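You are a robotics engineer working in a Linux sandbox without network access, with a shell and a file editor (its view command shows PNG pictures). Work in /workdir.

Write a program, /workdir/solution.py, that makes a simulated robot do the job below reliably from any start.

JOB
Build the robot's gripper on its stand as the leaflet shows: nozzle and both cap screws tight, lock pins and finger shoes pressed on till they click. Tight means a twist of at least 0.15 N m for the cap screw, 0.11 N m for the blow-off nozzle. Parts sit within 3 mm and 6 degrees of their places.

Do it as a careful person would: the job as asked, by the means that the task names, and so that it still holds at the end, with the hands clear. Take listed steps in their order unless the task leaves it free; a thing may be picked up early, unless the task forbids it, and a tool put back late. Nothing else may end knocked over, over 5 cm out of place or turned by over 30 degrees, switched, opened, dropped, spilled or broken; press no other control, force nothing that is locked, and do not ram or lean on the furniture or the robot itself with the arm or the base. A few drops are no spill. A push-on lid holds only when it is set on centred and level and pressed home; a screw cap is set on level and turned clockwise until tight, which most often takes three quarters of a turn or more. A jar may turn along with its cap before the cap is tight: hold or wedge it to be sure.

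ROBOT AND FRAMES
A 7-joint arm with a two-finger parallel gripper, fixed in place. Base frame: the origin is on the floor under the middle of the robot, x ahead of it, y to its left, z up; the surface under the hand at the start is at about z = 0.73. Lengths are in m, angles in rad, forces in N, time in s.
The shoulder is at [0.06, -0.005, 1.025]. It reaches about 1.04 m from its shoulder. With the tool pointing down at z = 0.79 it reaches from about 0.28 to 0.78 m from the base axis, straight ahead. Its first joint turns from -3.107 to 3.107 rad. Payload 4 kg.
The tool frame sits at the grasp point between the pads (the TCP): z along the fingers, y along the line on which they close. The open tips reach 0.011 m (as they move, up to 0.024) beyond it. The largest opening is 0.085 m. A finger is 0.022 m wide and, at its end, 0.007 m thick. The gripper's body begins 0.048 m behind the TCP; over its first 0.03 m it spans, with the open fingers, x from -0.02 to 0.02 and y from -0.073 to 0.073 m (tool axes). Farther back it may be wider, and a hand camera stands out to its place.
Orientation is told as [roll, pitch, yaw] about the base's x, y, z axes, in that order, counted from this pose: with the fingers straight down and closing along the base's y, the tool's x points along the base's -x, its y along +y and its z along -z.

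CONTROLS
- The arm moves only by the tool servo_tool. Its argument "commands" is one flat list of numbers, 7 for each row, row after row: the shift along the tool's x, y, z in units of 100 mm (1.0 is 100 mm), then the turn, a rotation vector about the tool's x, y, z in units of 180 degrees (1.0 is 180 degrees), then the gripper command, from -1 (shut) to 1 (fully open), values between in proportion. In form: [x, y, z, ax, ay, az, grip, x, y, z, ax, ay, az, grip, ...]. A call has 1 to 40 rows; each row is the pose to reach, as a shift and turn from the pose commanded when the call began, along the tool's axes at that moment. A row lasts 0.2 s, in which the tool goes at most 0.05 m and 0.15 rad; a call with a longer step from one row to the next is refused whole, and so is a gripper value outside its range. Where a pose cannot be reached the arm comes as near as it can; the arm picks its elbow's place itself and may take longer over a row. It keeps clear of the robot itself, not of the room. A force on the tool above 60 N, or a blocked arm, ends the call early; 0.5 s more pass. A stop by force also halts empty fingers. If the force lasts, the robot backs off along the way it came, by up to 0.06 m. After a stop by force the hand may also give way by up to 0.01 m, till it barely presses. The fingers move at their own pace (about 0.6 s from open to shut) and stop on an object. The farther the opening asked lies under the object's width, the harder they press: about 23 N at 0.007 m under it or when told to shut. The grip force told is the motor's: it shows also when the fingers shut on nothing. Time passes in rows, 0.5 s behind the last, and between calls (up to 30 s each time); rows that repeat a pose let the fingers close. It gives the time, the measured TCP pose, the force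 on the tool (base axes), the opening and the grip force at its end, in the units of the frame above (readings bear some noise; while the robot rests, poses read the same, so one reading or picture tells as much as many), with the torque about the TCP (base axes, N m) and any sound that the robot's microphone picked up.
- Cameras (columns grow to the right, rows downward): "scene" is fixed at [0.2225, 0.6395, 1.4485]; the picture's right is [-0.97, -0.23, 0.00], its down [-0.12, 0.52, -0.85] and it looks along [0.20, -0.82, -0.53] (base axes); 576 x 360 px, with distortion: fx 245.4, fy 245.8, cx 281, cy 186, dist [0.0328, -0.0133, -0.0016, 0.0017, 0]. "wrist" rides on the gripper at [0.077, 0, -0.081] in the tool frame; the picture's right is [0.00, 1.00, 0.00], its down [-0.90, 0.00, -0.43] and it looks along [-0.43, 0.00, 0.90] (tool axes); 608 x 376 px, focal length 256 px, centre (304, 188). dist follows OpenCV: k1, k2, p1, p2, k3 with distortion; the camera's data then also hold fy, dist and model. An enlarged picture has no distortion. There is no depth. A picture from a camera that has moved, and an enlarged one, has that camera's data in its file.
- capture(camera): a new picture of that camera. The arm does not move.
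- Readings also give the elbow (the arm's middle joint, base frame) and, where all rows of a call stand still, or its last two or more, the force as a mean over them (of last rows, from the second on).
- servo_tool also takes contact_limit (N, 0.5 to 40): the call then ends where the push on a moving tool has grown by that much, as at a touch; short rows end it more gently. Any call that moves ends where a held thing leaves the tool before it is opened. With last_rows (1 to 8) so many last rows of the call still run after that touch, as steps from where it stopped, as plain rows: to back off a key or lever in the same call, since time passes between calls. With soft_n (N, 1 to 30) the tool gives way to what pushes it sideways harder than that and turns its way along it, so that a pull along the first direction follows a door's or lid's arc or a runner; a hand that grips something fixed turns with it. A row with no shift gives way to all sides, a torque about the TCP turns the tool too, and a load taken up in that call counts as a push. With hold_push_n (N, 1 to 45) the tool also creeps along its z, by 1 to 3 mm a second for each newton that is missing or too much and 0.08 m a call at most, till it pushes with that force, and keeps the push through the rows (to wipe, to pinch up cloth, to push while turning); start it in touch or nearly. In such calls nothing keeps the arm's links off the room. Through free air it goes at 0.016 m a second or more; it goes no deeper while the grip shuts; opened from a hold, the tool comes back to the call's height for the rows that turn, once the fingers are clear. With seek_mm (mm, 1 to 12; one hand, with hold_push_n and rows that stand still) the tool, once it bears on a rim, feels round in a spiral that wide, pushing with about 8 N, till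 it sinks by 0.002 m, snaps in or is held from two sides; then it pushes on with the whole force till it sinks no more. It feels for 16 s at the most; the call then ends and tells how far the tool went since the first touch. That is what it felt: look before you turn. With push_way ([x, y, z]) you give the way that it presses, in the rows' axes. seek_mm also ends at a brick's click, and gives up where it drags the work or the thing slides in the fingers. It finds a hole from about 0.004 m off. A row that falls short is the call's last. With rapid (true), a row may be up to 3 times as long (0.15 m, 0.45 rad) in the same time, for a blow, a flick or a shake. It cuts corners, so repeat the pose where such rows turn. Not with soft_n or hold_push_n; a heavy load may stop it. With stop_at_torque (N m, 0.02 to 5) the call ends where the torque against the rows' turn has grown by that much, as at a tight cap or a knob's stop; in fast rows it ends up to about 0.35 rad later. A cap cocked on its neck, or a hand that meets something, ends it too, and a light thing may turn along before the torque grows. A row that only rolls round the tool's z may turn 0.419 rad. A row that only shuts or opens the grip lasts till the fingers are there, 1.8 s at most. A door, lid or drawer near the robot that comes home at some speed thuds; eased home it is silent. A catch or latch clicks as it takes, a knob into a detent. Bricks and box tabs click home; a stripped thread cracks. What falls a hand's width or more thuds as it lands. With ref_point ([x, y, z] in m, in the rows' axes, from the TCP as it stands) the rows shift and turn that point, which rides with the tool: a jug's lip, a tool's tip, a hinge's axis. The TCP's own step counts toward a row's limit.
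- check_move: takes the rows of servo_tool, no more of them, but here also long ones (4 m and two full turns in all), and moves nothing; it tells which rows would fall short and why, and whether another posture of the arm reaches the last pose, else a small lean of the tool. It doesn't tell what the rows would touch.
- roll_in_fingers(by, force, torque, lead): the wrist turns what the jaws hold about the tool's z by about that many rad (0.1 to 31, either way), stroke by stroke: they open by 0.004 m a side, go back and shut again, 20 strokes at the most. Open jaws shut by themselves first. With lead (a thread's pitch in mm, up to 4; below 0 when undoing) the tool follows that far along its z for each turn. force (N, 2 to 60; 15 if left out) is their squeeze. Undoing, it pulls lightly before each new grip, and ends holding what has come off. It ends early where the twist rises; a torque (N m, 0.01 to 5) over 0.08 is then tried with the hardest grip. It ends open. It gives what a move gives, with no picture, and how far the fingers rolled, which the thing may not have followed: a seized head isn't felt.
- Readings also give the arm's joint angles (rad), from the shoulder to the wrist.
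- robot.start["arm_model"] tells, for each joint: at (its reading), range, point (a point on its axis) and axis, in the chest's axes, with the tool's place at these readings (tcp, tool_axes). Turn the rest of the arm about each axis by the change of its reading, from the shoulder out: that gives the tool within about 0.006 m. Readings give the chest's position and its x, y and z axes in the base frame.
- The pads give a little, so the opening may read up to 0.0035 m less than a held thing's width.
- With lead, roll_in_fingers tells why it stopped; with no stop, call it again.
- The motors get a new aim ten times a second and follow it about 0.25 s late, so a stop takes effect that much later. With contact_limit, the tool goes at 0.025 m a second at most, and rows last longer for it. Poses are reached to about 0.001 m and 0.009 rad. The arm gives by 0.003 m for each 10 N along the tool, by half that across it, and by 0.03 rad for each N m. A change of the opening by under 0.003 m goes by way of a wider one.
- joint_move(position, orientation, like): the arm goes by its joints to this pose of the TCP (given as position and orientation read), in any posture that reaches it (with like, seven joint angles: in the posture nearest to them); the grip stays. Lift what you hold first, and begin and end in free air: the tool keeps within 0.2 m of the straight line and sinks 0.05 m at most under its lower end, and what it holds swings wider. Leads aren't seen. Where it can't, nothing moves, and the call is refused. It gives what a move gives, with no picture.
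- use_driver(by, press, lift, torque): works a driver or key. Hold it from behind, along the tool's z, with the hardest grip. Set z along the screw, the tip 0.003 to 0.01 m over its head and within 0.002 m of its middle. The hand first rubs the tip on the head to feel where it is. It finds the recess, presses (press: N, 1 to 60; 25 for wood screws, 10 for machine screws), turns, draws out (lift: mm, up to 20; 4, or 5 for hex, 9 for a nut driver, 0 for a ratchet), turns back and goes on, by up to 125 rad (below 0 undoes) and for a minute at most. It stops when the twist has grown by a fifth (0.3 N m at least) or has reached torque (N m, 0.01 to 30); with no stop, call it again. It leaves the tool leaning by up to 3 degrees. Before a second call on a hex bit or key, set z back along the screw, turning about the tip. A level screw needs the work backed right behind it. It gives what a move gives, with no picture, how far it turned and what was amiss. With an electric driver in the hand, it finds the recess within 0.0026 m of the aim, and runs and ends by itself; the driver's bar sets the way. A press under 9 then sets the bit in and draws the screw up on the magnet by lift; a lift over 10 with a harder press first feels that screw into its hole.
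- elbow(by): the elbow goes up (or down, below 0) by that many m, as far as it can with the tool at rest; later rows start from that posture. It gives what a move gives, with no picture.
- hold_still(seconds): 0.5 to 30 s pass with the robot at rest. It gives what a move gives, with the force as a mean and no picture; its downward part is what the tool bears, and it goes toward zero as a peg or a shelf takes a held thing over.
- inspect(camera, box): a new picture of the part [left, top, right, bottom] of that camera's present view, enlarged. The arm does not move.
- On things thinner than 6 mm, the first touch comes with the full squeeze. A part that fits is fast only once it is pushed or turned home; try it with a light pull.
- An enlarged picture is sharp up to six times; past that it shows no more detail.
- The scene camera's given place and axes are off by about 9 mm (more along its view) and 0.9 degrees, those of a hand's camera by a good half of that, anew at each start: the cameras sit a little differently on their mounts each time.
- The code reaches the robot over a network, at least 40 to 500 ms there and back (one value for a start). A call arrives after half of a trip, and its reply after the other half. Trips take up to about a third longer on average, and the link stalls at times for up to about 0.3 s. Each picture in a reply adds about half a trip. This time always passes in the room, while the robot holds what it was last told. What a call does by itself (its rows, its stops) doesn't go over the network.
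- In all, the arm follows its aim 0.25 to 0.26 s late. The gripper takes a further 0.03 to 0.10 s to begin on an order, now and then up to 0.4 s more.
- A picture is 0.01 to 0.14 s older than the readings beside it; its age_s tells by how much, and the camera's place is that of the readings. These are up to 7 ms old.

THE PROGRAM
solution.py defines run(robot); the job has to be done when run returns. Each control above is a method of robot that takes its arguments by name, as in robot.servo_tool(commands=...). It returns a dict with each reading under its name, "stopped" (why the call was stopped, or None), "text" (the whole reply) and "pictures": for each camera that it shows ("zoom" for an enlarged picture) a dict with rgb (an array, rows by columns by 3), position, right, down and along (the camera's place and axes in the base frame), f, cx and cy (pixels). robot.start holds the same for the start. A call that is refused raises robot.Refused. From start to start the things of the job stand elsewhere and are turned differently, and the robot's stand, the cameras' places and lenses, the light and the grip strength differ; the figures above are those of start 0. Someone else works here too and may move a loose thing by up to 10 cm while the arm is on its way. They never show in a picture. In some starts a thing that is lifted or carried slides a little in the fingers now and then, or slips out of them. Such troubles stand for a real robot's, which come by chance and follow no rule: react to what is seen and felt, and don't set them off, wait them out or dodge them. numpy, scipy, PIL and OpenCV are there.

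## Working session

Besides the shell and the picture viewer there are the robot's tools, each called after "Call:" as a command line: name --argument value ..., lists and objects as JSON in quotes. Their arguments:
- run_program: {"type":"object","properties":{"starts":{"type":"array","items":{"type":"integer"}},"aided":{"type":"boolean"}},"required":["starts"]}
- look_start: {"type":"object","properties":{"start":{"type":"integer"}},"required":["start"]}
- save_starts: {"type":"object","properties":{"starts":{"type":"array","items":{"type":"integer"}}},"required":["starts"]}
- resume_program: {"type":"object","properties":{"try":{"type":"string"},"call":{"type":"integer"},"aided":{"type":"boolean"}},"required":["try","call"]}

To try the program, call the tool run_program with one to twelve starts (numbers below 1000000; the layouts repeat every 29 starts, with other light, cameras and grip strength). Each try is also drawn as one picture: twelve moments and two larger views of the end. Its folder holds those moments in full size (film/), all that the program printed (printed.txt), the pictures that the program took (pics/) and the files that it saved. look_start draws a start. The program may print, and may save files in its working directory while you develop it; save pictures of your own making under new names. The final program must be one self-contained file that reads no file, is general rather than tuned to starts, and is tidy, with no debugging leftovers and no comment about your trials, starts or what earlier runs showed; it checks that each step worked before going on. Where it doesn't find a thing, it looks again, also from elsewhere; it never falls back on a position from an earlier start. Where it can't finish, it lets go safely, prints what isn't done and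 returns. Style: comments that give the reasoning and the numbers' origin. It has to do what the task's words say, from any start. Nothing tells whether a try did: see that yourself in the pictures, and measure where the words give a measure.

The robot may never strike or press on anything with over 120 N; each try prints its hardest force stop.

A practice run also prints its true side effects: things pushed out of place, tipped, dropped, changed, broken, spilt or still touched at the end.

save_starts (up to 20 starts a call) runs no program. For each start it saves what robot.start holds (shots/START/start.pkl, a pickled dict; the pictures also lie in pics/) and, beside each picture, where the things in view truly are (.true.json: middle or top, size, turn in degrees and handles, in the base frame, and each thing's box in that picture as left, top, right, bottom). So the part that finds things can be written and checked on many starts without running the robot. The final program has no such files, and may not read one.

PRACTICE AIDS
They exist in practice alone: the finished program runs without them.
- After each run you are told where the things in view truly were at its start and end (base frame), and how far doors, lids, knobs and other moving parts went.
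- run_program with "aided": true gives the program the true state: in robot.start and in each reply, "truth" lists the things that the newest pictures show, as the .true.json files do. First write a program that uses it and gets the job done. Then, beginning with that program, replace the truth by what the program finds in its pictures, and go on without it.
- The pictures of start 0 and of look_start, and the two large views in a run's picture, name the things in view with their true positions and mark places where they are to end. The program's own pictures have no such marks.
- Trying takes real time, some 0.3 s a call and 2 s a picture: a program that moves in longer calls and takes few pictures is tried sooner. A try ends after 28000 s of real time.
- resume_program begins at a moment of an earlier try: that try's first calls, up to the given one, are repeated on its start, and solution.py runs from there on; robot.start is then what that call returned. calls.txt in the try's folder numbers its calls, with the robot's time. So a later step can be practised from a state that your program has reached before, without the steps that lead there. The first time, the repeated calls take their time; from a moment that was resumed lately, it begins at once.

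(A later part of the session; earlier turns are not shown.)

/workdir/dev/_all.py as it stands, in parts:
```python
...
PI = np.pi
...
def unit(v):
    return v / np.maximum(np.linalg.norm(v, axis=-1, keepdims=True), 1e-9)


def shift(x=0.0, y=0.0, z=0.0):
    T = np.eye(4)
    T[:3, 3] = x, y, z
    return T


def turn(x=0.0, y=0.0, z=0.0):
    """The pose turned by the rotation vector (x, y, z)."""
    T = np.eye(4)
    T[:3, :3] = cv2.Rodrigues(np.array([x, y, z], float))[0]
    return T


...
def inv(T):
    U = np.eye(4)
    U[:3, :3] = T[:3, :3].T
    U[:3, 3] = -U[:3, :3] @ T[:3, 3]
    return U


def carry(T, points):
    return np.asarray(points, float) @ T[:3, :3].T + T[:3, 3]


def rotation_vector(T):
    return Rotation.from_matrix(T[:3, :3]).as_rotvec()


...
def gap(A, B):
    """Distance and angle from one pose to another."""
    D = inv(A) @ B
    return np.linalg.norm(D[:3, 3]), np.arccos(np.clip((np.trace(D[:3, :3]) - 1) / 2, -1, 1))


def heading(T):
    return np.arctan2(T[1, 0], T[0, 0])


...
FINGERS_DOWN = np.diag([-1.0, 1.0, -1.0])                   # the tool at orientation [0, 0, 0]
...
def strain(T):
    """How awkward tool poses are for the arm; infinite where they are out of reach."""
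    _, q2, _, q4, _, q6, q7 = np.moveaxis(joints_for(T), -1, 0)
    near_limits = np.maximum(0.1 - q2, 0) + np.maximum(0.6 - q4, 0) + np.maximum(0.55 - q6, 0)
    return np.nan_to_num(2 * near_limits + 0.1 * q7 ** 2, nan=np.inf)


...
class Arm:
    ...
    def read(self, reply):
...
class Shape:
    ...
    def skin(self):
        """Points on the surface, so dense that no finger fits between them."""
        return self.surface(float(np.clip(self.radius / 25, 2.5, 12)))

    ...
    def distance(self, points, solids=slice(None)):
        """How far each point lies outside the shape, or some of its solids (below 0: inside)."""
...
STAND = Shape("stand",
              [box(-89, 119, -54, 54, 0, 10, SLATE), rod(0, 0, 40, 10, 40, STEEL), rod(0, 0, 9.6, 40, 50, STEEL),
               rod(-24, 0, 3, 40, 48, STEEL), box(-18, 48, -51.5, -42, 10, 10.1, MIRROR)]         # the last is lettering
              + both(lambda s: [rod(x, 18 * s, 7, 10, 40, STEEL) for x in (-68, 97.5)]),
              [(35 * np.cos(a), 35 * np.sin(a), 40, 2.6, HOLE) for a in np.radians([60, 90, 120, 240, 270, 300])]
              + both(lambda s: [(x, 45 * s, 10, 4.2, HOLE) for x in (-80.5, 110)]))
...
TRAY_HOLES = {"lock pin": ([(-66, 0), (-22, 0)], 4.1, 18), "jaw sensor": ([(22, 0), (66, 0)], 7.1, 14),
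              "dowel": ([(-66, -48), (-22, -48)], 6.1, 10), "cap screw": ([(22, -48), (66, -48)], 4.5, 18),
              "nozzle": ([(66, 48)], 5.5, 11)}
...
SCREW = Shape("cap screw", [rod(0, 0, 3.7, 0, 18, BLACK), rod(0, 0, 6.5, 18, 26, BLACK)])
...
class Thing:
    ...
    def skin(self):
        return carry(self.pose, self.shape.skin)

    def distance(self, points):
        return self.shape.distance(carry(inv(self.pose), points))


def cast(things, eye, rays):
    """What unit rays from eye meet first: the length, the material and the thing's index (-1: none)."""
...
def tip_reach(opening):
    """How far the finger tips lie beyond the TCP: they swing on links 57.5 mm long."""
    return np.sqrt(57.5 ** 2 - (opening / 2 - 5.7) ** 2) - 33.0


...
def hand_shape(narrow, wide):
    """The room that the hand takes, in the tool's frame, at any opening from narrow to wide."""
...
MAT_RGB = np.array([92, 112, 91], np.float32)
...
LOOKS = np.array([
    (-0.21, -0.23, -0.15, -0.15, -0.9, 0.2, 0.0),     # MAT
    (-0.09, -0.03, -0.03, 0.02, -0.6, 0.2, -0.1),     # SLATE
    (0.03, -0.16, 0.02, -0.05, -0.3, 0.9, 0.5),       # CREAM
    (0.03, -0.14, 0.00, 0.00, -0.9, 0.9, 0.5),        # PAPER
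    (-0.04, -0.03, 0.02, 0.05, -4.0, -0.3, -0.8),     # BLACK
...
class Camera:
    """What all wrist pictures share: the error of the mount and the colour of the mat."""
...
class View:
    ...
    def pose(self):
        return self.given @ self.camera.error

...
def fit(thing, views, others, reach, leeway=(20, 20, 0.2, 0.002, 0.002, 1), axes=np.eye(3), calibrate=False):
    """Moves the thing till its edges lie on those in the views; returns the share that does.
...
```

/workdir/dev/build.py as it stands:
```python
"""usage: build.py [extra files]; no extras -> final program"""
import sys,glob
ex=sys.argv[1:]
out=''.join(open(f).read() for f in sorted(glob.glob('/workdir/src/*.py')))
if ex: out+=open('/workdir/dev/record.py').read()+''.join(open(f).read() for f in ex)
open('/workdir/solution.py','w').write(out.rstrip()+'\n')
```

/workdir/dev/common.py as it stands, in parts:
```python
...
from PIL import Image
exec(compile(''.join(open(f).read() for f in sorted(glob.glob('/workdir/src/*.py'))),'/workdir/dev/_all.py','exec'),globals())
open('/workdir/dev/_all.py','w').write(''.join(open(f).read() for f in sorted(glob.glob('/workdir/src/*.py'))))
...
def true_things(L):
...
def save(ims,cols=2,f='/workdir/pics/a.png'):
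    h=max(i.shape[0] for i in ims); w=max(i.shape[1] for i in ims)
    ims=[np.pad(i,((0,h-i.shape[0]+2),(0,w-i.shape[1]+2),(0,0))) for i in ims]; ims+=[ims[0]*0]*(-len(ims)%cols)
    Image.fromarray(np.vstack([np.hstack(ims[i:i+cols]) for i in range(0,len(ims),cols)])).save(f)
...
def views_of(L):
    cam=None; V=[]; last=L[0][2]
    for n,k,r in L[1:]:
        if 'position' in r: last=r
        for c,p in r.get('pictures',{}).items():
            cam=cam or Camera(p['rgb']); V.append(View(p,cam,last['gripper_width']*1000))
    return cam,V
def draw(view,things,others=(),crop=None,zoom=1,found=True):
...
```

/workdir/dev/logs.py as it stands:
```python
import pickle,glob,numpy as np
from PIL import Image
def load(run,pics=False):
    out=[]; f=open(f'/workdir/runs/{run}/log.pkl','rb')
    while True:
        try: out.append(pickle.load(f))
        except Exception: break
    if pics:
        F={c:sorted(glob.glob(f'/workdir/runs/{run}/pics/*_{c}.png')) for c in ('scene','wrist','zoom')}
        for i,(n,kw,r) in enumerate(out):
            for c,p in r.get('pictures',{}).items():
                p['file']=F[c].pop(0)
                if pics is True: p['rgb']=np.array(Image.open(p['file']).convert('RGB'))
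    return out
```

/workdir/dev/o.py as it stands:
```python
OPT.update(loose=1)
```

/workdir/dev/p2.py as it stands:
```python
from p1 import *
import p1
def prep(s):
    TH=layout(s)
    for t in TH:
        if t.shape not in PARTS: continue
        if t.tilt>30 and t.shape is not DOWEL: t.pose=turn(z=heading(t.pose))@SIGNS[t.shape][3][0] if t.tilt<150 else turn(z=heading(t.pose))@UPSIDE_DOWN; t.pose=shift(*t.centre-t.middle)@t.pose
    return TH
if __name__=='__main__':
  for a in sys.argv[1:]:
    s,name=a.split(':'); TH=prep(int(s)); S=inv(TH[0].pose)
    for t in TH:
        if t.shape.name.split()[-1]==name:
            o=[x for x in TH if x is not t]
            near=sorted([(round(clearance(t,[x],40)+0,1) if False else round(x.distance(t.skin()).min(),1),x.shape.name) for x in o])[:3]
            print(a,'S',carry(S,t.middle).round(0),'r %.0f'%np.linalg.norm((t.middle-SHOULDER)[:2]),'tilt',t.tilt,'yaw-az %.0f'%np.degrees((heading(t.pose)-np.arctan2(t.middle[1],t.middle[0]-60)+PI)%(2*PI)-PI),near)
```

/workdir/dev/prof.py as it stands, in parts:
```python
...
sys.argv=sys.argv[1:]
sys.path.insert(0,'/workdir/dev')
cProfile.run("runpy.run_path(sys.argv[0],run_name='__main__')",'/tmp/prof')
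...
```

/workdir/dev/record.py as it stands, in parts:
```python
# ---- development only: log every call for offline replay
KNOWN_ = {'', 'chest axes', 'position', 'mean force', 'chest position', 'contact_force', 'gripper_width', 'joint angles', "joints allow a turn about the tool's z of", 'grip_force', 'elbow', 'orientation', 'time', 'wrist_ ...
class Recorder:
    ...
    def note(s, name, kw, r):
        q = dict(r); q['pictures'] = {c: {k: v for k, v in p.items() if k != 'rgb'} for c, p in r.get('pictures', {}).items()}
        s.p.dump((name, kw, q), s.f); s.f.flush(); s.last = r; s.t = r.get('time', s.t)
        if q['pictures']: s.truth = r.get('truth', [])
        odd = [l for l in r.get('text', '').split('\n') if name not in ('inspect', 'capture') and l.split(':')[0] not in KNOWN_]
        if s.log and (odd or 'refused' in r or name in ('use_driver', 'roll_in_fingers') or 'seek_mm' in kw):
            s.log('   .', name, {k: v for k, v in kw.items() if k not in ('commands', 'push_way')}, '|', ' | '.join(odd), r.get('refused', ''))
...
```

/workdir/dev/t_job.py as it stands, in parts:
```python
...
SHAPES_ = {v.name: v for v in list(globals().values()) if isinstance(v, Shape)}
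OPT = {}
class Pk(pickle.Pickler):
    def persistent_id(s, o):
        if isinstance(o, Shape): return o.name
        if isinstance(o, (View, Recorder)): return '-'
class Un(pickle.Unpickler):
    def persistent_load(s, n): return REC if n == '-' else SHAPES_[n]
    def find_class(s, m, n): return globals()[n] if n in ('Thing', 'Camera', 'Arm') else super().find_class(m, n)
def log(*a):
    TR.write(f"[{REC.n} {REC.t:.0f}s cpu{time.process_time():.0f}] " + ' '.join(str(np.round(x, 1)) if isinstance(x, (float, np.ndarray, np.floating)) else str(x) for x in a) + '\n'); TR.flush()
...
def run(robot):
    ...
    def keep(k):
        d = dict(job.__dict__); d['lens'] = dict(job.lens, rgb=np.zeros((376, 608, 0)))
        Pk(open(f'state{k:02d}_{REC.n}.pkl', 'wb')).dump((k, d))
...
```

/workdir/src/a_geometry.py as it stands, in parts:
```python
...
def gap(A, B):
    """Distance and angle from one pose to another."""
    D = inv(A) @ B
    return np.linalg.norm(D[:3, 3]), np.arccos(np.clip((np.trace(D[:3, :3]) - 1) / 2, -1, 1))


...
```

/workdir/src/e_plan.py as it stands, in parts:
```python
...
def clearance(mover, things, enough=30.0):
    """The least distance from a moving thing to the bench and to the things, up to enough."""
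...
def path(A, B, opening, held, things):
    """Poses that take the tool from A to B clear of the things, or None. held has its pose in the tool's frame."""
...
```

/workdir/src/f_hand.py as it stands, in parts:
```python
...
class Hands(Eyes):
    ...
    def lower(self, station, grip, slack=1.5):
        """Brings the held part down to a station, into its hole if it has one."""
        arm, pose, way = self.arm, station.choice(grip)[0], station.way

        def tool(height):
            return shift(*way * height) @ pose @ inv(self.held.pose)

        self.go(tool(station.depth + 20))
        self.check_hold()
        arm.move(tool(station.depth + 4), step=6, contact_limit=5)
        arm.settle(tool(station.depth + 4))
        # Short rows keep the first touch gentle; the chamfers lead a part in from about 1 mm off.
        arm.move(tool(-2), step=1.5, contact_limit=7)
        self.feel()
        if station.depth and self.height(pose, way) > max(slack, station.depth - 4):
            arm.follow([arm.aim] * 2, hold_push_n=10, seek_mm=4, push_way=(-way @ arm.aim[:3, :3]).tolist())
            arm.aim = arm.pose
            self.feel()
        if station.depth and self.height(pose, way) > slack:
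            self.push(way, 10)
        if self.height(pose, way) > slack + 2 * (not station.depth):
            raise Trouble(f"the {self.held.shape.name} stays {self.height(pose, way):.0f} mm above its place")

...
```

Call:
run_program --starts '[1,3,18]' --aided true

```text
start 1: the program ran to its end; ended at 9 s after 1 calls; force stops 0; side effects: none; picture: runs/017_start1/film.png
truly, at the start (base frame, m): adapter plate middle [0.587, -0.189, 0.737], turned -10.0 degrees; gripper body middle [0.602, -0.341, 0.756], turned 72.0 degrees; steel dowel middle [0.515, 0.04, 0.743], turned -145.0 degrees; jaw sensor middle [0.71, 0.198, 0.751], turned 93.0 degrees; gripper finger middle [0.728, -0.275, 0.758], turned 112.0 degrees; steel dowel middle [0.705, 0.159, 0.743], turned 94.0 degrees; jaw sensor middle [0.479, 0.168, 0.751], turned -80.0 degrees; gripper finger middle [0.775, -0.087, 0.758], turned 30.0 degrees; cap screw middle [0.611, -0.032, 0.753], turned 158.0 degrees; lock pin middle [0.78, 0.055, 0.747], turned -43.0 degrees; finger shoe middle [0.634, 0.265, 0.767], turned -95.0 degrees; cap screw middle [0.542, -0.076, 0.743], turned -40.0 degrees; lock pin middle [0.738, 0.288, 0.747], turned 2.0 degrees; finger shoe middle [0.567, 0.227, 0.767], turned 97.0 degrees; blow-off nozzle middle [0.653, 0.219, 0.788], turned -90.0 degrees; t-handle hex key middle [0.748, -0.185, 0.796], turned -90.0 degrees
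truly, at the end (base frame, m): adapter plate middle [0.587, -0.189, 0.737], turned -10.0 degrees; gripper body middle [0.602, -0.341, 0.756], turned 72.0 degrees; steel dowel middle [0.515, 0.04, 0.743], turned -145.0 degrees; jaw sensor middle [0.71, 0.198, 0.751], turned 93.0 degrees; gripper finger middle [0.728, -0.275, 0.758], turned 112.0 degrees; steel dowel middle [0.705, 0.159, 0.743], turned 94.0 degrees; jaw sensor middle [0.479, 0.168, 0.751], turned -80.0 degrees; gripper finger middle [0.775, -0.087, 0.758], turned 30.0 degrees; cap screw middle [0.611, -0.032, 0.753], turned 158.0 degrees; lock pin middle [0.78, 0.055, 0.747], turned -43.0 degrees; finger shoe middle [0.634, 0.265, 0.767], turned -95.0 degrees; cap screw middle [0.542, -0.076, 0.743], turned -40.0 degrees; lock pin middle [0.738, 0.288, 0.747], turned 2.0 degrees; finger shoe middle [0.567, 0.227, 0.767], turned 97.0 degrees; blow-off nozzle middle [0.653, 0.219, 0.788], turned -90.0 degrees; t-handle hex key middle [0.748, -0.185, 0.796], turned -90.0 degrees
.aim, T, arm.width if self.held else max(opening or 0, arm.width), self.held, self.things)
  File "solution.py", line 1624, in g
    r = f(*a, **k)
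  File "solution.py", line 1100, in path
    for height in (0, 95, 140, 190, 240, 300)[gap(A, B)[0] > 70:]:
                  ~~~~~~~~~~~~~~~~~~~~~~~~~~~^^^^^^^^^^^^^^^^^^^^
TypeError: slice indices must be integers or None or have an __index__ method

1 calls, cpu 1

start 3: the program ran to its end; ended at 8 s after 1 calls; force stops 0; side effects: none; picture: runs/017_start3/film.png
truly, at the start (base frame, m): adapter plate middle [0.431, -0.28, 0.737], turned 12.0 degrees; gripper body middle [0.76, -0.141, 0.756], turned 103.0 degrees; steel dowel middle [0.495, 0.099, 0.743], turned 43.0 degrees; jaw sensor middle [0.714, 0.236, 0.751], turned 47.0 degrees; gripper finger middle [0.583, -0.423, 0.758], turned -61.0 degrees; steel dowel middle [0.502, 0.165, 0.743], turned 178.0 degrees; jaw sensor middle [0.468, -0.023, 0.751], turned 44.0 degrees; gripper finger middle [0.514, -0.519, 0.758], turned 83.0 degrees; cap screw middle [0.446, -0.089, 0.743], turned 144.0 degrees; lock pin middle [0.75, 0.099, 0.747], turned -113.0 degrees; finger shoe middle [0.601, 0.149, 0.767], turned 163.0 degrees; cap screw middle [0.527, -0.201, 0.743], turned 65.0 degrees; lock pin middle [0.702, 0.076, 0.747], turned -108.0 degrees; finger shoe middle [0.555, 0.198, 0.767], turned -5.0 degrees; blow-off nozzle middle [0.653, 0.119, 0.788], turned -90.0 degrees; t-handle hex key middle [0.748, -0.285, 0.796], turned -90.0 degrees
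truly, at the end (base frame, m): adapter plate middle [0.431, -0.28, 0.737], turned 12.0 degrees; gripper body middle [0.76, -0.141, 0.756], turned 103.0 degrees; steel dowel middle [0.495, 0.099, 0.743], turned 43.0 degrees; jaw sensor middle [0.714, 0.236, 0.751], turned 47.0 degrees; gripper finger middle [0.583, -0.423, 0.758], turned -61.0 degrees; steel dowel middle [0.502, 0.165, 0.743], turned 178.0 degrees; jaw sensor middle [0.468, -0.023, 0.751], turned 44.0 degrees; gripper finger middle [0.514, -0.519, 0.758], turned 83.0 degrees; cap screw middle [0.446, -0.089, 0.743], turned 144.0 degrees; lock pin middle [0.75, 0.099, 0.747], turned -113.0 degrees; finger shoe middle [0.601, 0.149, 0.767], turned 163.0 degrees; cap screw middle [0.527, -0.201, 0.743], turned 65.0 degrees; lock pin middle [0.702, 0.076, 0.747], turned -108.0 degrees; finger shoe middle [0.555, 0.198, 0.767], turned -5.0 degrees; blow-off nozzle middle [0.653, 0.119, 0.788], turned -90.0 degrees; t-handle hex key middle [0.748, -0.285, 0.796], turned -90.0 degrees
.aim, T, arm.width if self.held else max(opening or 0, arm.width), self.held, self.things)
  File "solution.py", line 1624, in g
    r = f(*a, **k)
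  File "solution.py", line 1100, in path
    for height in (0, 95, 140, 190, 240, 300)[gap(A, B)[0] > 70:]:
                  ~~~~~~~~~~~~~~~~~~~~~~~~~~~^^^^^^^^^^^^^^^^^^^^
TypeError: slice indices must be integers or None or have an __index__ method

1 calls, cpu 1

start 18: the program ran to its end; ended at 8 s after 1 calls; force stops 0; side effects: none; picture: runs/017_start18/film.png
truly, at the start (base frame, m): adapter plate middle [0.384, -0.221, 0.737], turned 60.0 degrees; gripper body middle [0.674, -0.383, 0.756], turned 98.0 degrees; steel dowel middle [0.751, 0.085, 0.743], turned -7.0 degrees; jaw sensor middle [0.536, 0.374, 0.751], turned -62.0 degrees; gripper finger middle [0.591, -0.374, 0.758], turned -10.0 degrees; steel dowel middle [0.594, 0.357, 0.743], turned -166.0 degrees; jaw sensor middle [0.775, -0.099, 0.751], turned 80.0 degrees; gripper finger middle [0.653, -0.211, 0.758], turned -20.0 degrees; cap screw middle [0.483, -0.074, 0.743], turned -108.0 degrees; lock pin middle [0.749, 0.044, 0.747], turned -15.0 degrees; finger shoe middle [0.646, 0.228, 0.767], turned 90.0 degrees; cap screw middle [0.481, 0.191, 0.743], turned -87.0 degrees; lock pin middle [0.577, 0.132, 0.756], turned -154.0 degrees; finger shoe middle [0.572, 0.283, 0.767], turned -112.0 degrees; blow-off nozzle middle [0.653, 0.169, 0.788], turned -90.0 degrees; t-handle hex key middle [0.748, -0.235, 0.796], turned -90.0 degrees
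truly, at the end (base frame, m): adapter plate middle [0.384, -0.221, 0.737], turned 60.0 degrees; gripper body middle [0.674, -0.383, 0.756], turned 98.0 degrees; steel dowel middle [0.751, 0.085, 0.743], turned -7.0 degrees; jaw sensor middle [0.536, 0.374, 0.751], turned -62.0 degrees; gripper finger middle [0.591, -0.374, 0.758], turned -10.0 degrees; steel dowel middle [0.594, 0.357, 0.743], turned -166.0 degrees; jaw sensor middle [0.775, -0.099, 0.751], turned 80.0 degrees; gripper finger middle [0.653, -0.211, 0.758], turned -20.0 degrees; cap screw middle [0.483, -0.074, 0.743], turned -108.0 degrees; lock pin middle [0.749, 0.044, 0.747], turned -15.0 degrees; finger shoe middle [0.646, 0.228, 0.767], turned 90.0 degrees; cap screw middle [0.481, 0.191, 0.743], turned -87.0 degrees; lock pin middle [0.577, 0.132, 0.756], turned -154.0 degrees; finger shoe middle [0.572, 0.283, 0.767], turned -112.0 degrees; blow-off nozzle middle [0.653, 0.169, 0.788], turned -90.0 degrees; t-handle hex key middle [0.748, -0.235, 0.796], turned -90.0 degrees
.aim, T, arm.width if self.held else max(opening or 0, arm.width), self.held, self.things)
  File "solution.py", line 1624, in g
    r = f(*a, **k)
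  File "solution.py", line 1100, in path
    for height in (0, 95, 140, 190, 240, 300)[gap(A, B)[0] > 70:]:
                  ~~~~~~~~~~~~~~~~~~~~~~~~~~~^^^^^^^^^^^^^^^^^^^^
TypeError: slice indices must be integers or None or have an __index__ method

1 calls, cpu 1
```

```bash
cd /workdir; sed -i 's/\[gap(A, B)\[0\] > 70:\]/[int(gap(A, B)[0] > 70):]/' src/e_plan.py
cat > dev/mock.py <<'E'
"""kinematic stand-in for the robot: catches Python errors and planning gaps. usage: mock.py start [opt=val]"""
import sys,os,time,json,numpy as np,cv2
sys.path.insert(0,'/workdir/dev')
import p2,glob
src=''.join(open(f).read() for f in sorted(glob.glob('/workdir/src/*.py')))+open('/workdir/dev/record.py').read()+open('/workdir/dev/t_job.py').read()
start=int(sys.argv[1]); d=f'/tmp/mock/{start}'; os.makedirs(d,exist_ok=True); os.chdir(d); open('sol.py','w').write(src)
TH0=p2.prep(start)
exec(compile(src,d+'/sol.py','exec'),globals())
for a in sys.argv[2:]: OPT[a.split('=')[0]]=eval(a.split('=')[1])
TH=[Thing(SHAPES_[t.shape.name],t.pose) for t in TH0]
for t in TH:
    if abs(t.pose[2,3]-730)<1.1: t.pose[2,3]=730
mid=(LOOKS[:,:2]+LOOKS[:,2:4])/2; g=LOOKS[:,6]+np.log(MAT_RGB+8).mean()-mid.sum(1)/3
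RGB=np.vstack([np.clip(np.exp(np.c_[g+mid[:,0],g,g+mid[:,1]])-8,0,255),[[25,25,25]]]); RGB[MAT]=MAT_RGB
class Mock:
    class Refused(Exception): pass
    def __init__(s):
        s.T=shift(506,-197,1046); s.T[:3,:3]=FINGERS_DOWN; s.w=85.; s.held=None; s.t=0; s.start=s.reply(); s.start['pictures']={'wrist':s.pic(256.5,304,188,608,376)}
    def reply(s,stopped=None,text=''):
        return {'position':s.T[:3,3]/1000,'orientation':Rotation.from_matrix(s.T[:3,:3]@FINGERS_DOWN).as_euler('xyz'),'joint angles':[0]*7,'gripper_width':s.w/1000,'contact_force':[0,0,0],'wrist_torque':[0,0,0],'stopped':stopped,'text':text,'time':s.t}
    def pic(s,f,cx,cy,w,h):
        C=s.T@Camera.MOUNT; u,v=np.meshgrid(np.arange(w),np.arange(h)); r=unit(np.c_[(u.ravel()+.5-cx)/f,(v.ravel()+.5-cy)/f,np.ones(w*h)])@C[:3,:3].T
        m=np.concatenate([cast(TH,C[:3,3],q)[1] for q in np.array_split(r,8)])
        rgb=cv2.GaussianBlur(RGB[m].reshape(h,w,3),(0,0),.7)+np.random.normal(0,1.5,(h,w,3))
        return dict(rgb=np.clip(rgb,0,255).astype(np.uint8),f=f,cx=cx,cy=cy,position=C[:3,3]/1000,right=C[:3,0],down=C[:3,1],along=C[:3,2])
    def capture(s,camera): return {'pictures':{'wrist':s.pic(256.5,304,188,608,376)},'text':''}
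    def inspect(s,camera,box):
        l,t,r,b=box; assert 0<=l<r<=608 and 0<=t<b<=376,box; k=min(6,480/max(r-l,b-t)); return {'pictures':{'zoom':s.pic(256.5*k,(304-l)*k,(188-t)*k,int((r-l)*k),int((b-t)*k))},'text':''}
    def joint_move(s,position,orientation,like):
        s.T=shift(*np.array(position)*1000); s.T[:3,:3]=Rotation.from_euler('xyz',orientation).as_matrix()@FINGERS_DOWN; return s.reply()
    def use_driver(s,**k):
        t=min((t for t in TH if t.shape is SCREW),key=lambda t:np.linalg.norm(t.middle-s.held.pose[:3,3])); t.pose[2,3]=774; return s.reply('the twist has grown')
    def roll_in_fingers(s,**k): s.held.pose[2,3]=773; s.held=None; s.w+=8; return s.reply('the twist at the wrist rose to the torque asked for')
    def hold_still(s,**k): return s.reply()
    def servo_tool(s,commands,**o):
        rows=np.reshape(commands,(-1,7)); assert 1<=len(rows)<=40; A=s.T; worst=9
        for r in rows:
            T=A@shift(*r[:3]*100)@turn(*r[3:6]*PI); a,b=gap(s.T,T); assert a<=50.01 and b<=.1501,(a,b); assert abs(r[6])<=1; s.T=T; s.t+=.2; w=(r[6]+1)*42.5
            if s.held: s.held.pose=T@s.rel
            if s.held and w>s.w:
                t=s.held; s.held=None; t.pose=shift(z=2)@t.pose; p=carry(inv(TH[1].pose),t.pose[:3,3])
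                if t.shape.name in TRAY_HOLES and TH[1].distance(t.pose[None,:3,3])[0]<0: t.pose[2,3]=758-TRAY_HOLES[t.shape.name][2]
            if not s.held and w<s.w:
                for t in TH[3:]:
                    q=carry(inv(T),t.skin()); q=q[(abs(q[:,0])<11)&(q[:,2]<tip_reach(20))&(q[:,2]>-20)&(abs(q[:,1])<s.w/2)]
                    if len(q) and w<np.ptp(q[:,1]): s.held,s.rel,s.w=t,inv(T)@t.pose,np.ptp(q[:,1])-1
            if not s.held: s.w=w
            worst=min(worst,clearance(Thing(hand_shape(round(s.w),round(s.w)),T),[t for t in TH if t is not s.held],2))
        if worst<-.5: log('   !! hand collides',worst)
        if np.isinf(strain(s.T)): log('   !! out of reach')
        s.t+=.6; return s.reply(text='sound: a click' if o.get('hold_push_n',0)>15 else '')
run(Mock())
E
OMP_NUM_THREADS=1 timeout 550 python3 dev/mock.py 1; cat /tmp/mock/1/trace.txt | cut -c1-150 | tail -60
```

```text
), self.held, self.things)
  File "/tmp/mock/1/sol.py", line 1624, in g
    r = f(*a, **k)
  File "/tmp/mock/1/sol.py", line 1102, in path
    poses = (straight(A, up, 35) + [up]) * (gap(A, up)[0] > 1) + swing(up, over) + (swing(over, B) if gap(over, B)[0] > 1 else [])
            ~~~~~~~~~~~~~~~~~~~~~~~~~~~~~^~~~~~~~~~~~~~~~~~~~~
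TypeError: can't multiply sequence by non-int of type 'numpy.bool'

1 calls, cpu 1
[0 0s cpu1] == 0 finding the things
[1 0s cpu1] Traceback (most recent call last):
  File "/tmp/mock/1/sol.py", line 1662, in run
    job.build()
    ~~~~~~~~~^^
  File "/tmp/mock/1/sol.py", line 1464, in build
    action()
    ~~~~~~^^
  File "/tmp/mock/1/sol.py", line 1658, in go
    log('==', k, what); action()
                        ~~~~~~^^
  File "/tmp/mock/1/sol.py", line 1211, in explore
    self.go(T, WIDEST)
    ~~~~~~~^^^^^^^^^^^
  File "/tmp/mock/1/sol.py", line 1161, in go
    poses = path(arm.aim, T, arm.width if self.held else max(opening or 0, arm.width), self.held, self.things)
  File "/tmp/mock/1/sol.py", line 1624, in g
    r = f(*a, **k)
  File "/tmp/mock/1/sol.py", line 1102, in path
    poses = (straight(A, up, 35) + [up]) * (gap(A, up)[0] > 1) + swing(up, over) + (swing(over, B) if gap(over, B)[0] > 1 else [])
            ~~~~~~~~~~~~~~~~~~~~~~~~~~~~~^~~~~~~~~~~~~~~~~~~~~
TypeError: can't multiply sequence by non-int of type 'numpy.bool'

[1 0s cpu1] end
```

```bash
cd /workdir; python3 - <<'E'
p='src/a_geometry.py'; s=open(p).read()
s=s.replace("    return np.linalg.norm(D[:3, 3]), np.arccos(np.clip((np.trace(D[:3, :3]) - 1) / 2, -1, 1))","    return float(np.linalg.norm(D[:3, 3])), float(np.arccos(np.clip((np.trace(D[:3, :3]) - 1) / 2, -1, 1)))")
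open(p,'w').write(s)
p='src/e_plan.py'; s=open(p).read()
s=s.replace("[int(gap(A, B)[0] > 70):]","[gap(A, B)[0] > 70:]")
open(p,'w').write(s)
E
OMP_NUM_THREADS=1 timeout 550 python3 dev/mock.py 1; cat /tmp/mock/1/trace.txt | cut -c1-150 | tail -60
```

```text
  ~~~~~~^^
  File "/tmp/mock/1/sol.py", line 1657, in go
    if hasattr(job, 'stand') and not job.held: keep(k)
                                               ~~~~^^^
  File "/tmp/mock/1/sol.py", line 1653, in keep
    Pk(open(f'state{k:02d}_{REC.n}.pkl', 'wb')).dump((k, d))
    ~~~~~~~~~~~~~~~~~~~~~~~~~~~~~~~~~~~~~~~~~~~~~~~~^^^^^^^^
AttributeError: Can't get local object 'run.<locals>.<lambda>'

57 calls, cpu 38
[0 0s cpu1] == 0 finding the things
[57 73s cpu15]  discover tray [-240.  -11.   14.] b0.87
[57 73s cpu16]  discover hex key [230. 132.  66.] b0.68
[57 73s cpu17]  discover key holder [230. 133.  17.] b0.91
[57 73s cpu19]  discover adapter plate [234. -28.   7.] b0.95
[57 73s cpu21]  discover gripper body [386. -13.  26.] b0.94
[57 73s cpu22]  discover nozzle [-174.   37.   58.] b0.88
[57 73s cpu25]  discover finger shoe [-220.   18.   38.] b0.78 [-182.  -49.   37.] b0.72
[57 73s cpu28]  discover jaw sensor [-153.   94.   22.] b0.76
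[57 73s cpu30]  discover lock pin [-10. 164.  18.] b0.71 [-243.  122.   18.] b0.51
[57 73s cpu34]  discover finger [320. 112.  28.] b0.95 [132. 159.  28.] b0.94
[57 73s cpu37]  discover cap screw [77. -5. 23.] b0.92 [121. -74.  13.] b0.91
[57 73s cpu38]  discover dowel [-114.   89.   14.] b0.81 [   5. -101.   13.] b0.81
[57 73s cpu38] Traceback (most recent call last):
  File "/tmp/mock/1/sol.py", line 1662, in run
    job.build()
    ~~~~~~~~~^^
  File "/tmp/mock/1/sol.py", line 1464, in build
    action()
    ~~~~~~^^
  File "/tmp/mock/1/sol.py", line 1657, in go
    if hasattr(job, 'stand') and not job.held: keep(k)
                                               ~~~~^^^
  File "/tmp/mock/1/sol.py", line 1653, in keep
    Pk(open(f'state{k:02d}_{REC.n}.pkl', 'wb')).dump((k, d))
    ~~~~~~~~~~~~~~~~~~~~~~~~~~~~~~~~~~~~~~~~~~~~~~~~^^^^^^^^
AttributeError: Can't get local object 'run.<locals>.<lambda>'

[57 73s cpu38] end
```

```bash
cd /workdir; sed -i "s/d = dict(job.__dict__); d\['lens'\]/d = dict(job.__dict__); d.pop('work'); d['lens']/" dev/t_job.py; (OMP_NUM_THREADS=1 timeout 550 python3 dev/mock.py 3 >/dev/null &); OMP_NUM_THREADS=1 timeout 550 python3 dev/mock.py 1 >/dev/null; cat /tmp/mock/1/trace.txt | cut -c1-150 | tail -n +14 | tail -50
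```

```text
[367 567s cpu151]  measure finger [-33.   0. 128.] b0.98 
[367 567s cpu151] == 13 mounting the right finger
[371 572s cpu152]  measure finger [132. 159.  28.] b0.99 
[371 572s cpu152]  plan 0/0 w24 o36/36 c0.3/0.3 at[ 0. -8.]
[377 584s cpu153]  pick True width 23.0
[379 590s cpu155]  hold None [0. 0. 0.] 0.0deg
[382 595s cpu155]  lowered [ 0.  0. -2.] F [0 0 0]
[388 604s cpu162]  measure finger [ 33.   0. 128.] b0.99 
[388 604s cpu162] == 14 mounting the left pin
[392 610s cpu163]  measure lock pin [-10. 164.  17.] b0.96 
[392 610s cpu164]  plan 0/0 w16 o28/28 c0.4/0.3 at[ 7. -5.]
[398 619s cpu164]  pick True width 14.9
[400 624s cpu167]  hold None [0. 0. 0.] 0.0deg
[403 631s cpu167]  lowered [ 0. -0. -2.] F [0 0 0]
[404 633s cpu167]    . servo_tool {'hold_push_n': 25} | sound: a click 
[404 633s cpu167]  push True z 92.1 F [0 0 0]
[410 641s cpu173]  measure lock pin [-42.   0. 112.] b0.95 
[410 641s cpu173] == 15 mounting the right pin
[414 646s cpu173]  measure lock pin [-243.  122.   17.] b0.96 
[414 646s cpu175]  plan 8/8 w16 o28/28 c0.0/0.0 at[-0. -5.]>0/0 w16 o28/28 c0.0/0.4 at[ 4. -5.]
[420 654s cpu175]  pick True width 15.0
[422 658s cpu176]  hold None [0. 0. 0.] 0.0deg
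[425 663s cpu176]  lowered [-0. -0. -2.] F [0 0 0]
[431 670s cpu177]  measure lock pin [-262.  -11.   27.] b0.84 
[431 670s cpu179]  plan 0/0 w16 o28/28 c0.0/0.4 at[ 4. -5.]
[437 680s cpu180]  pick True width 15.0
[439 685s cpu183]  hold None [0. 0. 0.] 0.0deg
[442 691s cpu183]  lowered [ 0.  0. -2.] F [0 0 0]
[443 694s cpu183]    . servo_tool {'hold_push_n': 25} | sound: a click 
[443 694s cpu183]  push True z 92.1 F [0 0 0]
[449 702s cpu189]  measure lock pin [ 42.   0. 112.] b0.96 
[449 702s cpu189] == 16 mounting the left shoe
[453 709s cpu191]  measure finger shoe [-220.   18.   37.] b0.94 
[453 709s cpu191]  plan 0/0 w16 o28/28 c0.0/0.0 at[ 0. -6.]
[459 717s cpu192]  pick True width 15.0
[461 722s cpu194]  hold None [0. 0. 0.] 0.0deg
[464 727s cpu194]  lowered [ 0. -0. -2.] F [0 0 0]
[465 729s cpu194]    . servo_tool {'hold_push_n': 25} | sound: a click 
[465 729s cpu194]  push True z 142.1 F [0 0 0]
[471 736s cpu201]  measure finger shoe [-20.   0. 154.] b0.96 
[471 736s cpu201] == 17 mounting the right shoe
[475 741s cpu202]  measure finger shoe [-182.  -49.   37.] b0.98 
[475 741s cpu202]  plan 0/0 w16 o28/28 c0.0/0.0 at[ 0. -6.]
[481 751s cpu203]  pick True width 15.0
[483 755s cpu205]  hold None [0. 0. 0.] 0.0deg
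[486 761s cpu205]  lowered [ 0.  0. -2.] F [0 0 0]
[487 763s cpu205]    . servo_tool {'hold_push_n': 25} | sound: a click 
[487 763s cpu205]  push True z 142.1 F [0 0 0]
[493 770s cpu212]  measure finger shoe [ 20.   0. 154.] b0.94 
[493 770s cpu212] end
```

```bash
cd /workdir; grep -c . /tmp/mock/3/trace.txt; grep '!!\|Error\|NONE' /tmp/mock/[13]/trace.txt | head; python3 dev/build.py dev/t_job.py dev/o.py
```

```text
156
```

Call:
run_program --starts '[1,3]' --aided true

```text
start 1: the program ran to its end; ended at 303 s after 113 calls; force stops 0; side effects: none; picture: runs/018_start1/film.png
truly, at the start (base frame, m): adapter plate middle [0.587, -0.189, 0.737], turned -10.0 degrees; gripper body middle [0.602, -0.341, 0.756], turned 72.0 degrees; steel dowel middle [0.515, 0.04, 0.743], turned -145.0 degrees; jaw sensor middle [0.71, 0.198, 0.751], turned 93.0 degrees; gripper finger middle [0.728, -0.275, 0.758], turned 112.0 degrees; steel dowel middle [0.705, 0.159, 0.743], turned 94.0 degrees; jaw sensor middle [0.479, 0.168, 0.751], turned -80.0 degrees; gripper finger middle [0.775, -0.087, 0.758], turned 30.0 degrees; cap screw middle [0.611, -0.032, 0.753], turned 158.0 degrees; lock pin middle [0.78, 0.055, 0.747], turned -43.0 degrees; finger shoe middle [0.634, 0.265, 0.767], turned -95.0 degrees; cap screw middle [0.542, -0.076, 0.743], turned -40.0 degrees; lock pin middle [0.738, 0.288, 0.747], turned 2.0 degrees; finger shoe middle [0.567, 0.227, 0.767], turned 97.0 degrees; blow-off nozzle middle [0.653, 0.219, 0.788], turned -90.0 degrees; t-handle hex key middle [0.748, -0.185, 0.796], turned -90.0 degrees
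truly, at the end (base frame, m): adapter plate middle [0.587, -0.189, 0.737], turned -10.0 degrees; gripper body middle [0.602, -0.341, 0.756], turned 72.0 degrees; steel dowel middle [0.515, 0.04, 0.743], turned -145.0 degrees; jaw sensor middle [0.71, 0.198, 0.751], turned 93.0 degrees; gripper finger middle [0.728, -0.275, 0.758], turned 112.0 degrees; steel dowel middle [0.705, 0.159, 0.743], turned 94.0 degrees; jaw sensor middle [0.479, 0.168, 0.751], turned -80.0 degrees; gripper finger middle [0.775, -0.087, 0.758], turned 30.0 degrees; cap screw middle [0.611, -0.032, 0.753], turned 158.0 degrees; lock pin middle [0.78, 0.055, 0.747], turned -43.0 degrees; finger shoe middle [0.634, 0.265, 0.767], turned -95.0 degrees; cap screw middle [0.542, -0.076, 0.743], turned -40.0 degrees; lock pin middle [0.738, 0.288, 0.747], turned 2.0 degrees; finger shoe middle [0.567, 0.227, 0.767], turned 97.0 degrees; blow-off nozzle middle [0.653, 0.219, 0.788], turned -90.0 degrees; t-handle hex key middle [0.748, -0.185, 0.796], turned -90.0 degrees
ution.py", line 1657, in go
    if hasattr(job, 'stand') and not job.held: keep(k)
                                               ~~~~^^^
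  File "solution.py", line 1653, in keep
    Pk(open(f'state{k:02d}_{REC.n}.pkl', 'wb')).dump((k, d))
    ~~~~~~~~~~~~~~~~~~~~~~~~~~~~~~~~~~~~~~~~~~~~~~~~^^^^^^^^
_pickle.PicklingError: Can't pickle <class '<run_path>.Arm'>: import of module '<run_path>' failed

113 calls, cpu 91

start 3: the program ran to its end; ended at 146 s after 72 calls; force stops 0; side effects: none; picture: runs/018_start3/film.png
truly, at the start (base frame, m): adapter plate middle [0.431, -0.28, 0.737], turned 12.0 degrees; gripper body middle [0.76, -0.141, 0.756], turned 103.0 degrees; steel dowel middle [0.495, 0.099, 0.743], turned 43.0 degrees; jaw sensor middle [0.714, 0.236, 0.751], turned 47.0 degrees; gripper finger middle [0.583, -0.423, 0.758], turned -61.0 degrees; steel dowel middle [0.502, 0.165, 0.743], turned 178.0 degrees; jaw sensor middle [0.468, -0.023, 0.751], turned 44.0 degrees; gripper finger middle [0.514, -0.519, 0.758], turned 83.0 degrees; cap screw middle [0.446, -0.089, 0.743], turned 144.0 degrees; lock pin middle [0.75, 0.099, 0.747], turned -113.0 degrees; finger shoe middle [0.601, 0.149, 0.767], turned 163.0 degrees; cap screw middle [0.527, -0.201, 0.743], turned 65.0 degrees; lock pin middle [0.702, 0.076, 0.747], turned -108.0 degrees; finger shoe middle [0.555, 0.198, 0.767], turned -5.0 degrees; blow-off nozzle middle [0.653, 0.119, 0.788], turned -90.0 degrees; t-handle hex key middle [0.748, -0.285, 0.796], turned -90.0 degrees
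truly, at the end (base frame, m): adapter plate middle [0.431, -0.28, 0.737], turned 12.0 degrees; gripper body middle [0.76, -0.141, 0.756], turned 103.0 degrees; steel dowel middle [0.495, 0.099, 0.743], turned 43.0 degrees; jaw sensor middle [0.714, 0.236, 0.751], turned 47.0 degrees; gripper finger middle [0.583, -0.423, 0.758], turned -61.0 degrees; steel dowel middle [0.502, 0.165, 0.743], turned 178.0 degrees; jaw sensor middle [0.468, -0.023, 0.751], turned 44.0 degrees; gripper finger middle [0.514, -0.519, 0.758], turned 83.0 degrees; cap screw middle [0.446, -0.089, 0.743], turned 144.0 degrees; lock pin middle [0.75, 0.099, 0.747], turned -113.0 degrees; finger shoe middle [0.601, 0.149, 0.767], turned 163.0 degrees; cap screw middle [0.527, -0.201, 0.743], turned 65.0 degrees; lock pin middle [0.702, 0.076, 0.747], turned -108.0 degrees; finger shoe middle [0.555, 0.198, 0.767], turned -5.0 degrees; blow-off nozzle middle [0.653, 0.119, 0.788], turned -90.0 degrees; leaflet middle [0.941, -0.076, 0.863], turned -93.0 degrees
ution.py", line 1657, in go
    if hasattr(job, 'stand') and not job.held: keep(k)
                                               ~~~~^^^
  File "solution.py", line 1653, in keep
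    Pk(open(f'state{k:02d}_{REC.n}.pkl', 'wb')).dump((k, d))
    ~~~~~~~~~~~~~~~~~~~~~~~~~~~~~~~~~~~~~~~~~~~~~~~~^^^^^^^^
_pickle.PicklingError: Can't pickle <class '<run_path>.Arm'>: import of module '<run_path>' failed

72 calls, cpu 39
```

```bash
cd /workdir; python3 - <<'E'
p='dev/t_job.py'; s=open(p).read()
s=s.replace("        if isinstance(o, (View, Recorder)): return '-'\n","        if isinstance(o, (View, Recorder)): return '-'\n        if isinstance(o, type) and o in (Thing, Camera, Arm): return '*' + o.__name__\n")
s=s.replace("return REC if n == '-' else SHAPES_[n]","return REC if n == '-' else globals()[n[1:]] if n[0] == '*' else SHAPES_[n]")
s=s.replace("    def find_class(s, m, n): return globals()[n] if n in ('Thing', 'Camera', 'Arm') else super().find_class(m, n)\n","")
s=s.replace("            if hasattr(job, 'stand') and not job.held: keep(k)\n","            try:\n                if hasattr(job, 'stand') and not job.held: keep(k)\n            except Exception as e: log('keep failed', e)\n")
open(p,'w').write(s)
E
for s in 1 3; do grep -v '^ ' runs/018_start$s/trace.txt | cut -c1-200; done
```

```text
[0 0s cpu1] == 0 finding the things
[13 34s cpu2]    . elbow {'by': 0.1} | out of reach, approached as far as the arm can: row 1 
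[49 97s cpu4]    . elbow {'by': 0.1} | out of reach, approached as far as the arm can: row 1 
[61 117s cpu4]    . elbow {'by': 0.1} | out of reach, approached as far as the arm can: row 1 
[63 118s cpu7]  discover tray [-240.  -13.   13.] b0.55
[65 131s cpu9]    . elbow {'by': 0.1} | out of reach, approached as far as the arm can: row 1 
[69 138s cpu9]    . elbow {'by': 0.1} | out of reach, approached as far as the arm can: row 1 
[71 139s cpu10]  measure hex key [229. 135.  65.] b0.66 err [-0.7 -0.4 -0.2] dyaw -0.6 tilt 0/0
[71 139s cpu10]  discover hex key [229. 135.  65.] b0.66
[71 139s cpu14]  discover key holder [229. 136.  18.] b0.54
[71 139s cpu16]  discover adapter plate [234. -25.   9.] b0.55
[71 139s cpu18]  discover gripper body [379. -31.  24.] b0.52
[71 139s cpu19]  discover nozzle [-174.   35.   42.] b0.62
[75 166s cpu26]    . elbow {'by': 0.1} | out of reach, approached as far as the arm can: row 1 
[77 167s cpu26]  measure finger shoe [-220.   17.   37.] b0.89 err [-0.6 -0.2  1. ] dyaw -0.6 tilt 0/0
[77 167s cpu26]  discover finger shoe [-181.  -51.   37.] b0.51 [-220.   17.   37.] b0.89
[81 188s cpu39]  measure jaw sensor [-154.   94.   21.] b0.89 err [-0.5 -0.2  1.3] tilt 0/0
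[85 197s cpu39]    . elbow {'by': 0.1} | out of reach, approached as far as the arm can: row 1 
[87 199s cpu39]  measure jaw sensor [-121. -137.   21.] b0.83 err [-0.4 -0.9  1.2] tilt 3/0
[87 199s cpu39]  discover jaw sensor [-154.   94.   21.] b0.89 [-121. -137.   21.] b0.83
[91 211s cpu44]  measure lock pin [-12. 165.  17.] b0.27 err [-0.3 -0.1  0.6] tilt 0/0
[91 211s cpu46]  measure lock pin [-11. 165.  17.] b0.22 err [-0.4 -0.5  0.7] tilt 0/0
[93 221s cpu47]    . elbow {'by': 0.1} | out of reach, approached as far as the arm can: row 1 
[97 226s cpu47]  measure lock pin [433. 300.  14.] b0.30 err [ 130.5 -446.1   -2.5] tilt 93/0
[97 226s cpu48]  discover lock pin [-243.  121.   20.] b0.60
[101 254s cpu63]    . elbow {'by': 0.1} | out of reach, approached as far as the arm can: row 1 
[103 255s cpu63]  measure finger [130. 161.  27.] b0.79 err [-1.   0.1 -0.2] dyaw 0.1 tilt 0/0
[103 255s cpu63]  discover finger [319. 117.  27.] b0.52 [130. 161.  27.] b0.79
[107 294s cpu89]    . elbow {'by': 0.1} | out of reach, approached as far as the arm can: row 1 
[109 295s cpu89]  measure cap screw [77. -3. 16.] b0.76 err [-0.4 -0.5 -6.1] tilt 0/0
[113 302s cpu90]  measure cap screw [122. -72.  12.] b0.80 err [-0.6 -0.4 -0. ] tilt 0/0
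[113 302s cpu90]  discover cap screw [77. -3. 16.] b0.76 [122. -72.  12.] b0.80
[113 302s cpu91]  discover dowel [-115.   90.   13.] b0.64 [   5. -102.   11.] b0.52
[113 302s cpu91] Traceback (most recent call last):
_pickle.PicklingError: Can't pickle <class '<run_path>.Arm'>: import of module '<run_path>' failed

[113 302s cpu91] end
[0 0s cpu1] == 0 finding the things
[7 20s cpu2]    . elbow {'by': 0.1} | out of reach, approached as far as the arm can: row 1 
[15 34s cpu2]    . elbow {'by': 0.1} | out of reach, approached as far as the arm can: row 1 
[23 48s cpu4]    . elbow {'by': 0.1} | out of reach, approached as far as the arm can: row 1 
[64 104s cpu8]  discover tray [-240.  -10.   14.] b0.70
[64 104s cpu9]  discover hex key [230. 133.  66.] b0.60
[64 104s cpu13]  discover key holder [230. 134.  16.] b0.82
[64 104s cpu16]  discover adapter plate [ 226. -184.    7.] b0.88
[64 104s cpu18]  discover gripper body [ 86. 145.  25.] b0.76
[64 104s cpu20]  discover nozzle [-174.   38.   59.] b0.93
[64 104s cpu23]  discover finger shoe [-204.  -14.   39.] b0.76 [-253.  -60.   39.] b0.65
[64 104s cpu26]  discover jaw sensor [-291.   99.   24.] b0.61 [ -32. -147.   24.] b0.57
[66 137s cpu32]    . elbow {'by': 0.1} | out of reach, approached as far as the arm can: row 1 
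[70 145s cpu32]    . elbow {'by': 0.1} | out of reach, approached as far as the arm can: row 1 
[72 146s cpu32]  measure lock pin [-155.  135.   18.] b0.94 err [ 0.5 -0.4  0.7] tilt 0/0
[72 146s cpu32]  discover lock pin [-131.   86.   18.] b0.72 [-155.  135.   18.] b0.94
[72 146s cpu36]  discover finger [ 464. -100.   26.] b0.90 [368. -31.  27.] b0.84
[72 146s cpu38]  discover cap screw [146. -88.  12.] b0.86 [  35. -169.   12.] b0.77
[72 146s cpu39]  discover dowel [-219. -113.   12.] b0.68 [-153. -120.   13.] b0.63
[72 146s cpu39] Traceback (most recent call last):
_pickle.PicklingError: Can't pickle <class '<run_path>.Arm'>: import of module '<run_path>' failed

[72 146s cpu39] end
```

```bash
cd /workdir; cat > dev/q1.py <<'E'
from common import *
L=load(sys.argv[1],True); TH=true_things(L); cam,V=views_of(L)
print(len(V),[ (i,round(r['joint angles'][2],2),round(r['joint angles'][1],2)) for i,(n,k,r) in enumerate(L) if n=='servo_tool'][:40])
S=TH[0]; st=Thing(STAND,S.pose.copy()); cal=V[1:7]
for reach in (14,3,2): print(fit(st,cal,[],reach,(20,20,5,.002,.002,1),calibrate=True), (inv(S.pose)@st.pose)[:3,3], np.degrees(rotation_vector(inv(S.pose)@st.pose)), cam.error[:3,3], np.degrees(rotation_vector(cam.error)))
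for v in cal:
    t=Thing(STAND,st.pose.copy()); a=fit(t,[v],[],2); print('  ',round(a,2),(inv(st.pose)@t.pose)[:3,3],np.degrees(heading(inv(st.pose)@t.pose)).round(2),v.exposure)
save([cv2.resize(draw(v,[st]),(500,380)) for v in cal],3)
E
OMP_NUM_THREADS=1 python3 dev/q1.py 018_start1
```

```text
46 [(2, -0.01, 0.36), (4, -0.07, 0.11), (6, 0.29, 0.84), (8, 0.22, 0.52), (10, -0.1, 0.37), (12, -0.69, 0.88), (14, -0.3, 0.79), (16, 0.23, 0.74), (18, 0.24, 0.56), (20, 0.31, 0.98), (22, 0.26, 0.87), (24, 0.24, 0.76), (26, 0.19, 0.85), (28, 0.13, 0.94), (30, 0.13, 0.93), (32, 0.18, 0.56), (34, 0.18, 0.47), (36, 0.18, 0.59), (38, 0.2, 0.71), (40, 0.23, 0.55), (42, 0.25, 0.23), (44, 0.37, 0.09), (46, 0.57, 0.22), (48, 0.58, 0.55), (50, 0.38, 0.52), (52, 0.4, 0.3), (54, 0.23, -0.1), (56, -0.26, -0.14), (58, -0.77, -0.07), (60, -0.79, 0.44), (62, -0.67, 0.41), (64, -0.55, 0.77), (66, -0.17, 0.72), (68, -0.54, 0.82), (70, -0.2, 0.76), (72, 0.04, 0.65), (74, -0.57, 0.83), (76, -0.31, 0.77), (78, 0.26, 0.75), (80, -0.23, 0.83)]
0.8369104369667355 [ 0.3  -1.6   0.71] [-0.01  0.03 -0.35] [ 3.8   1.86 10.  ] [-0.2   0.47  0.64]
0.8360838271064985 [ 0.3 -1.6  0.7] [-0.02  0.05 -0.56] [ 3.76  1.88 10.05] [-0.2   0.44  0.85]
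0.8343259894874039 [ 0.3  -1.59  0.71] [-0.03  0.06 -0.6 ] [ 3.78  1.88 10.04] [-0.2   0.43  0.89]
   0.85 [ 0.22 -0.01 -0.  ] 0.0 0.10078954696655273
   0.84 [ 0.01 -0.15  0.01] 0.02 -0.011088848114013672
   0.84 [-0.03  0.11  0.  ] -0.02 0.0003933906555175781
   0.86 [-0.03  0.03 -0.01] -0.01 -0.11649465560913086
   0.87 [ 0.04 -0.01  0.01] 0.03 -0.03496360778808594
   0.81 [-0.21  0.01 -0.  ] -0.01 -0.02420520782470703
```

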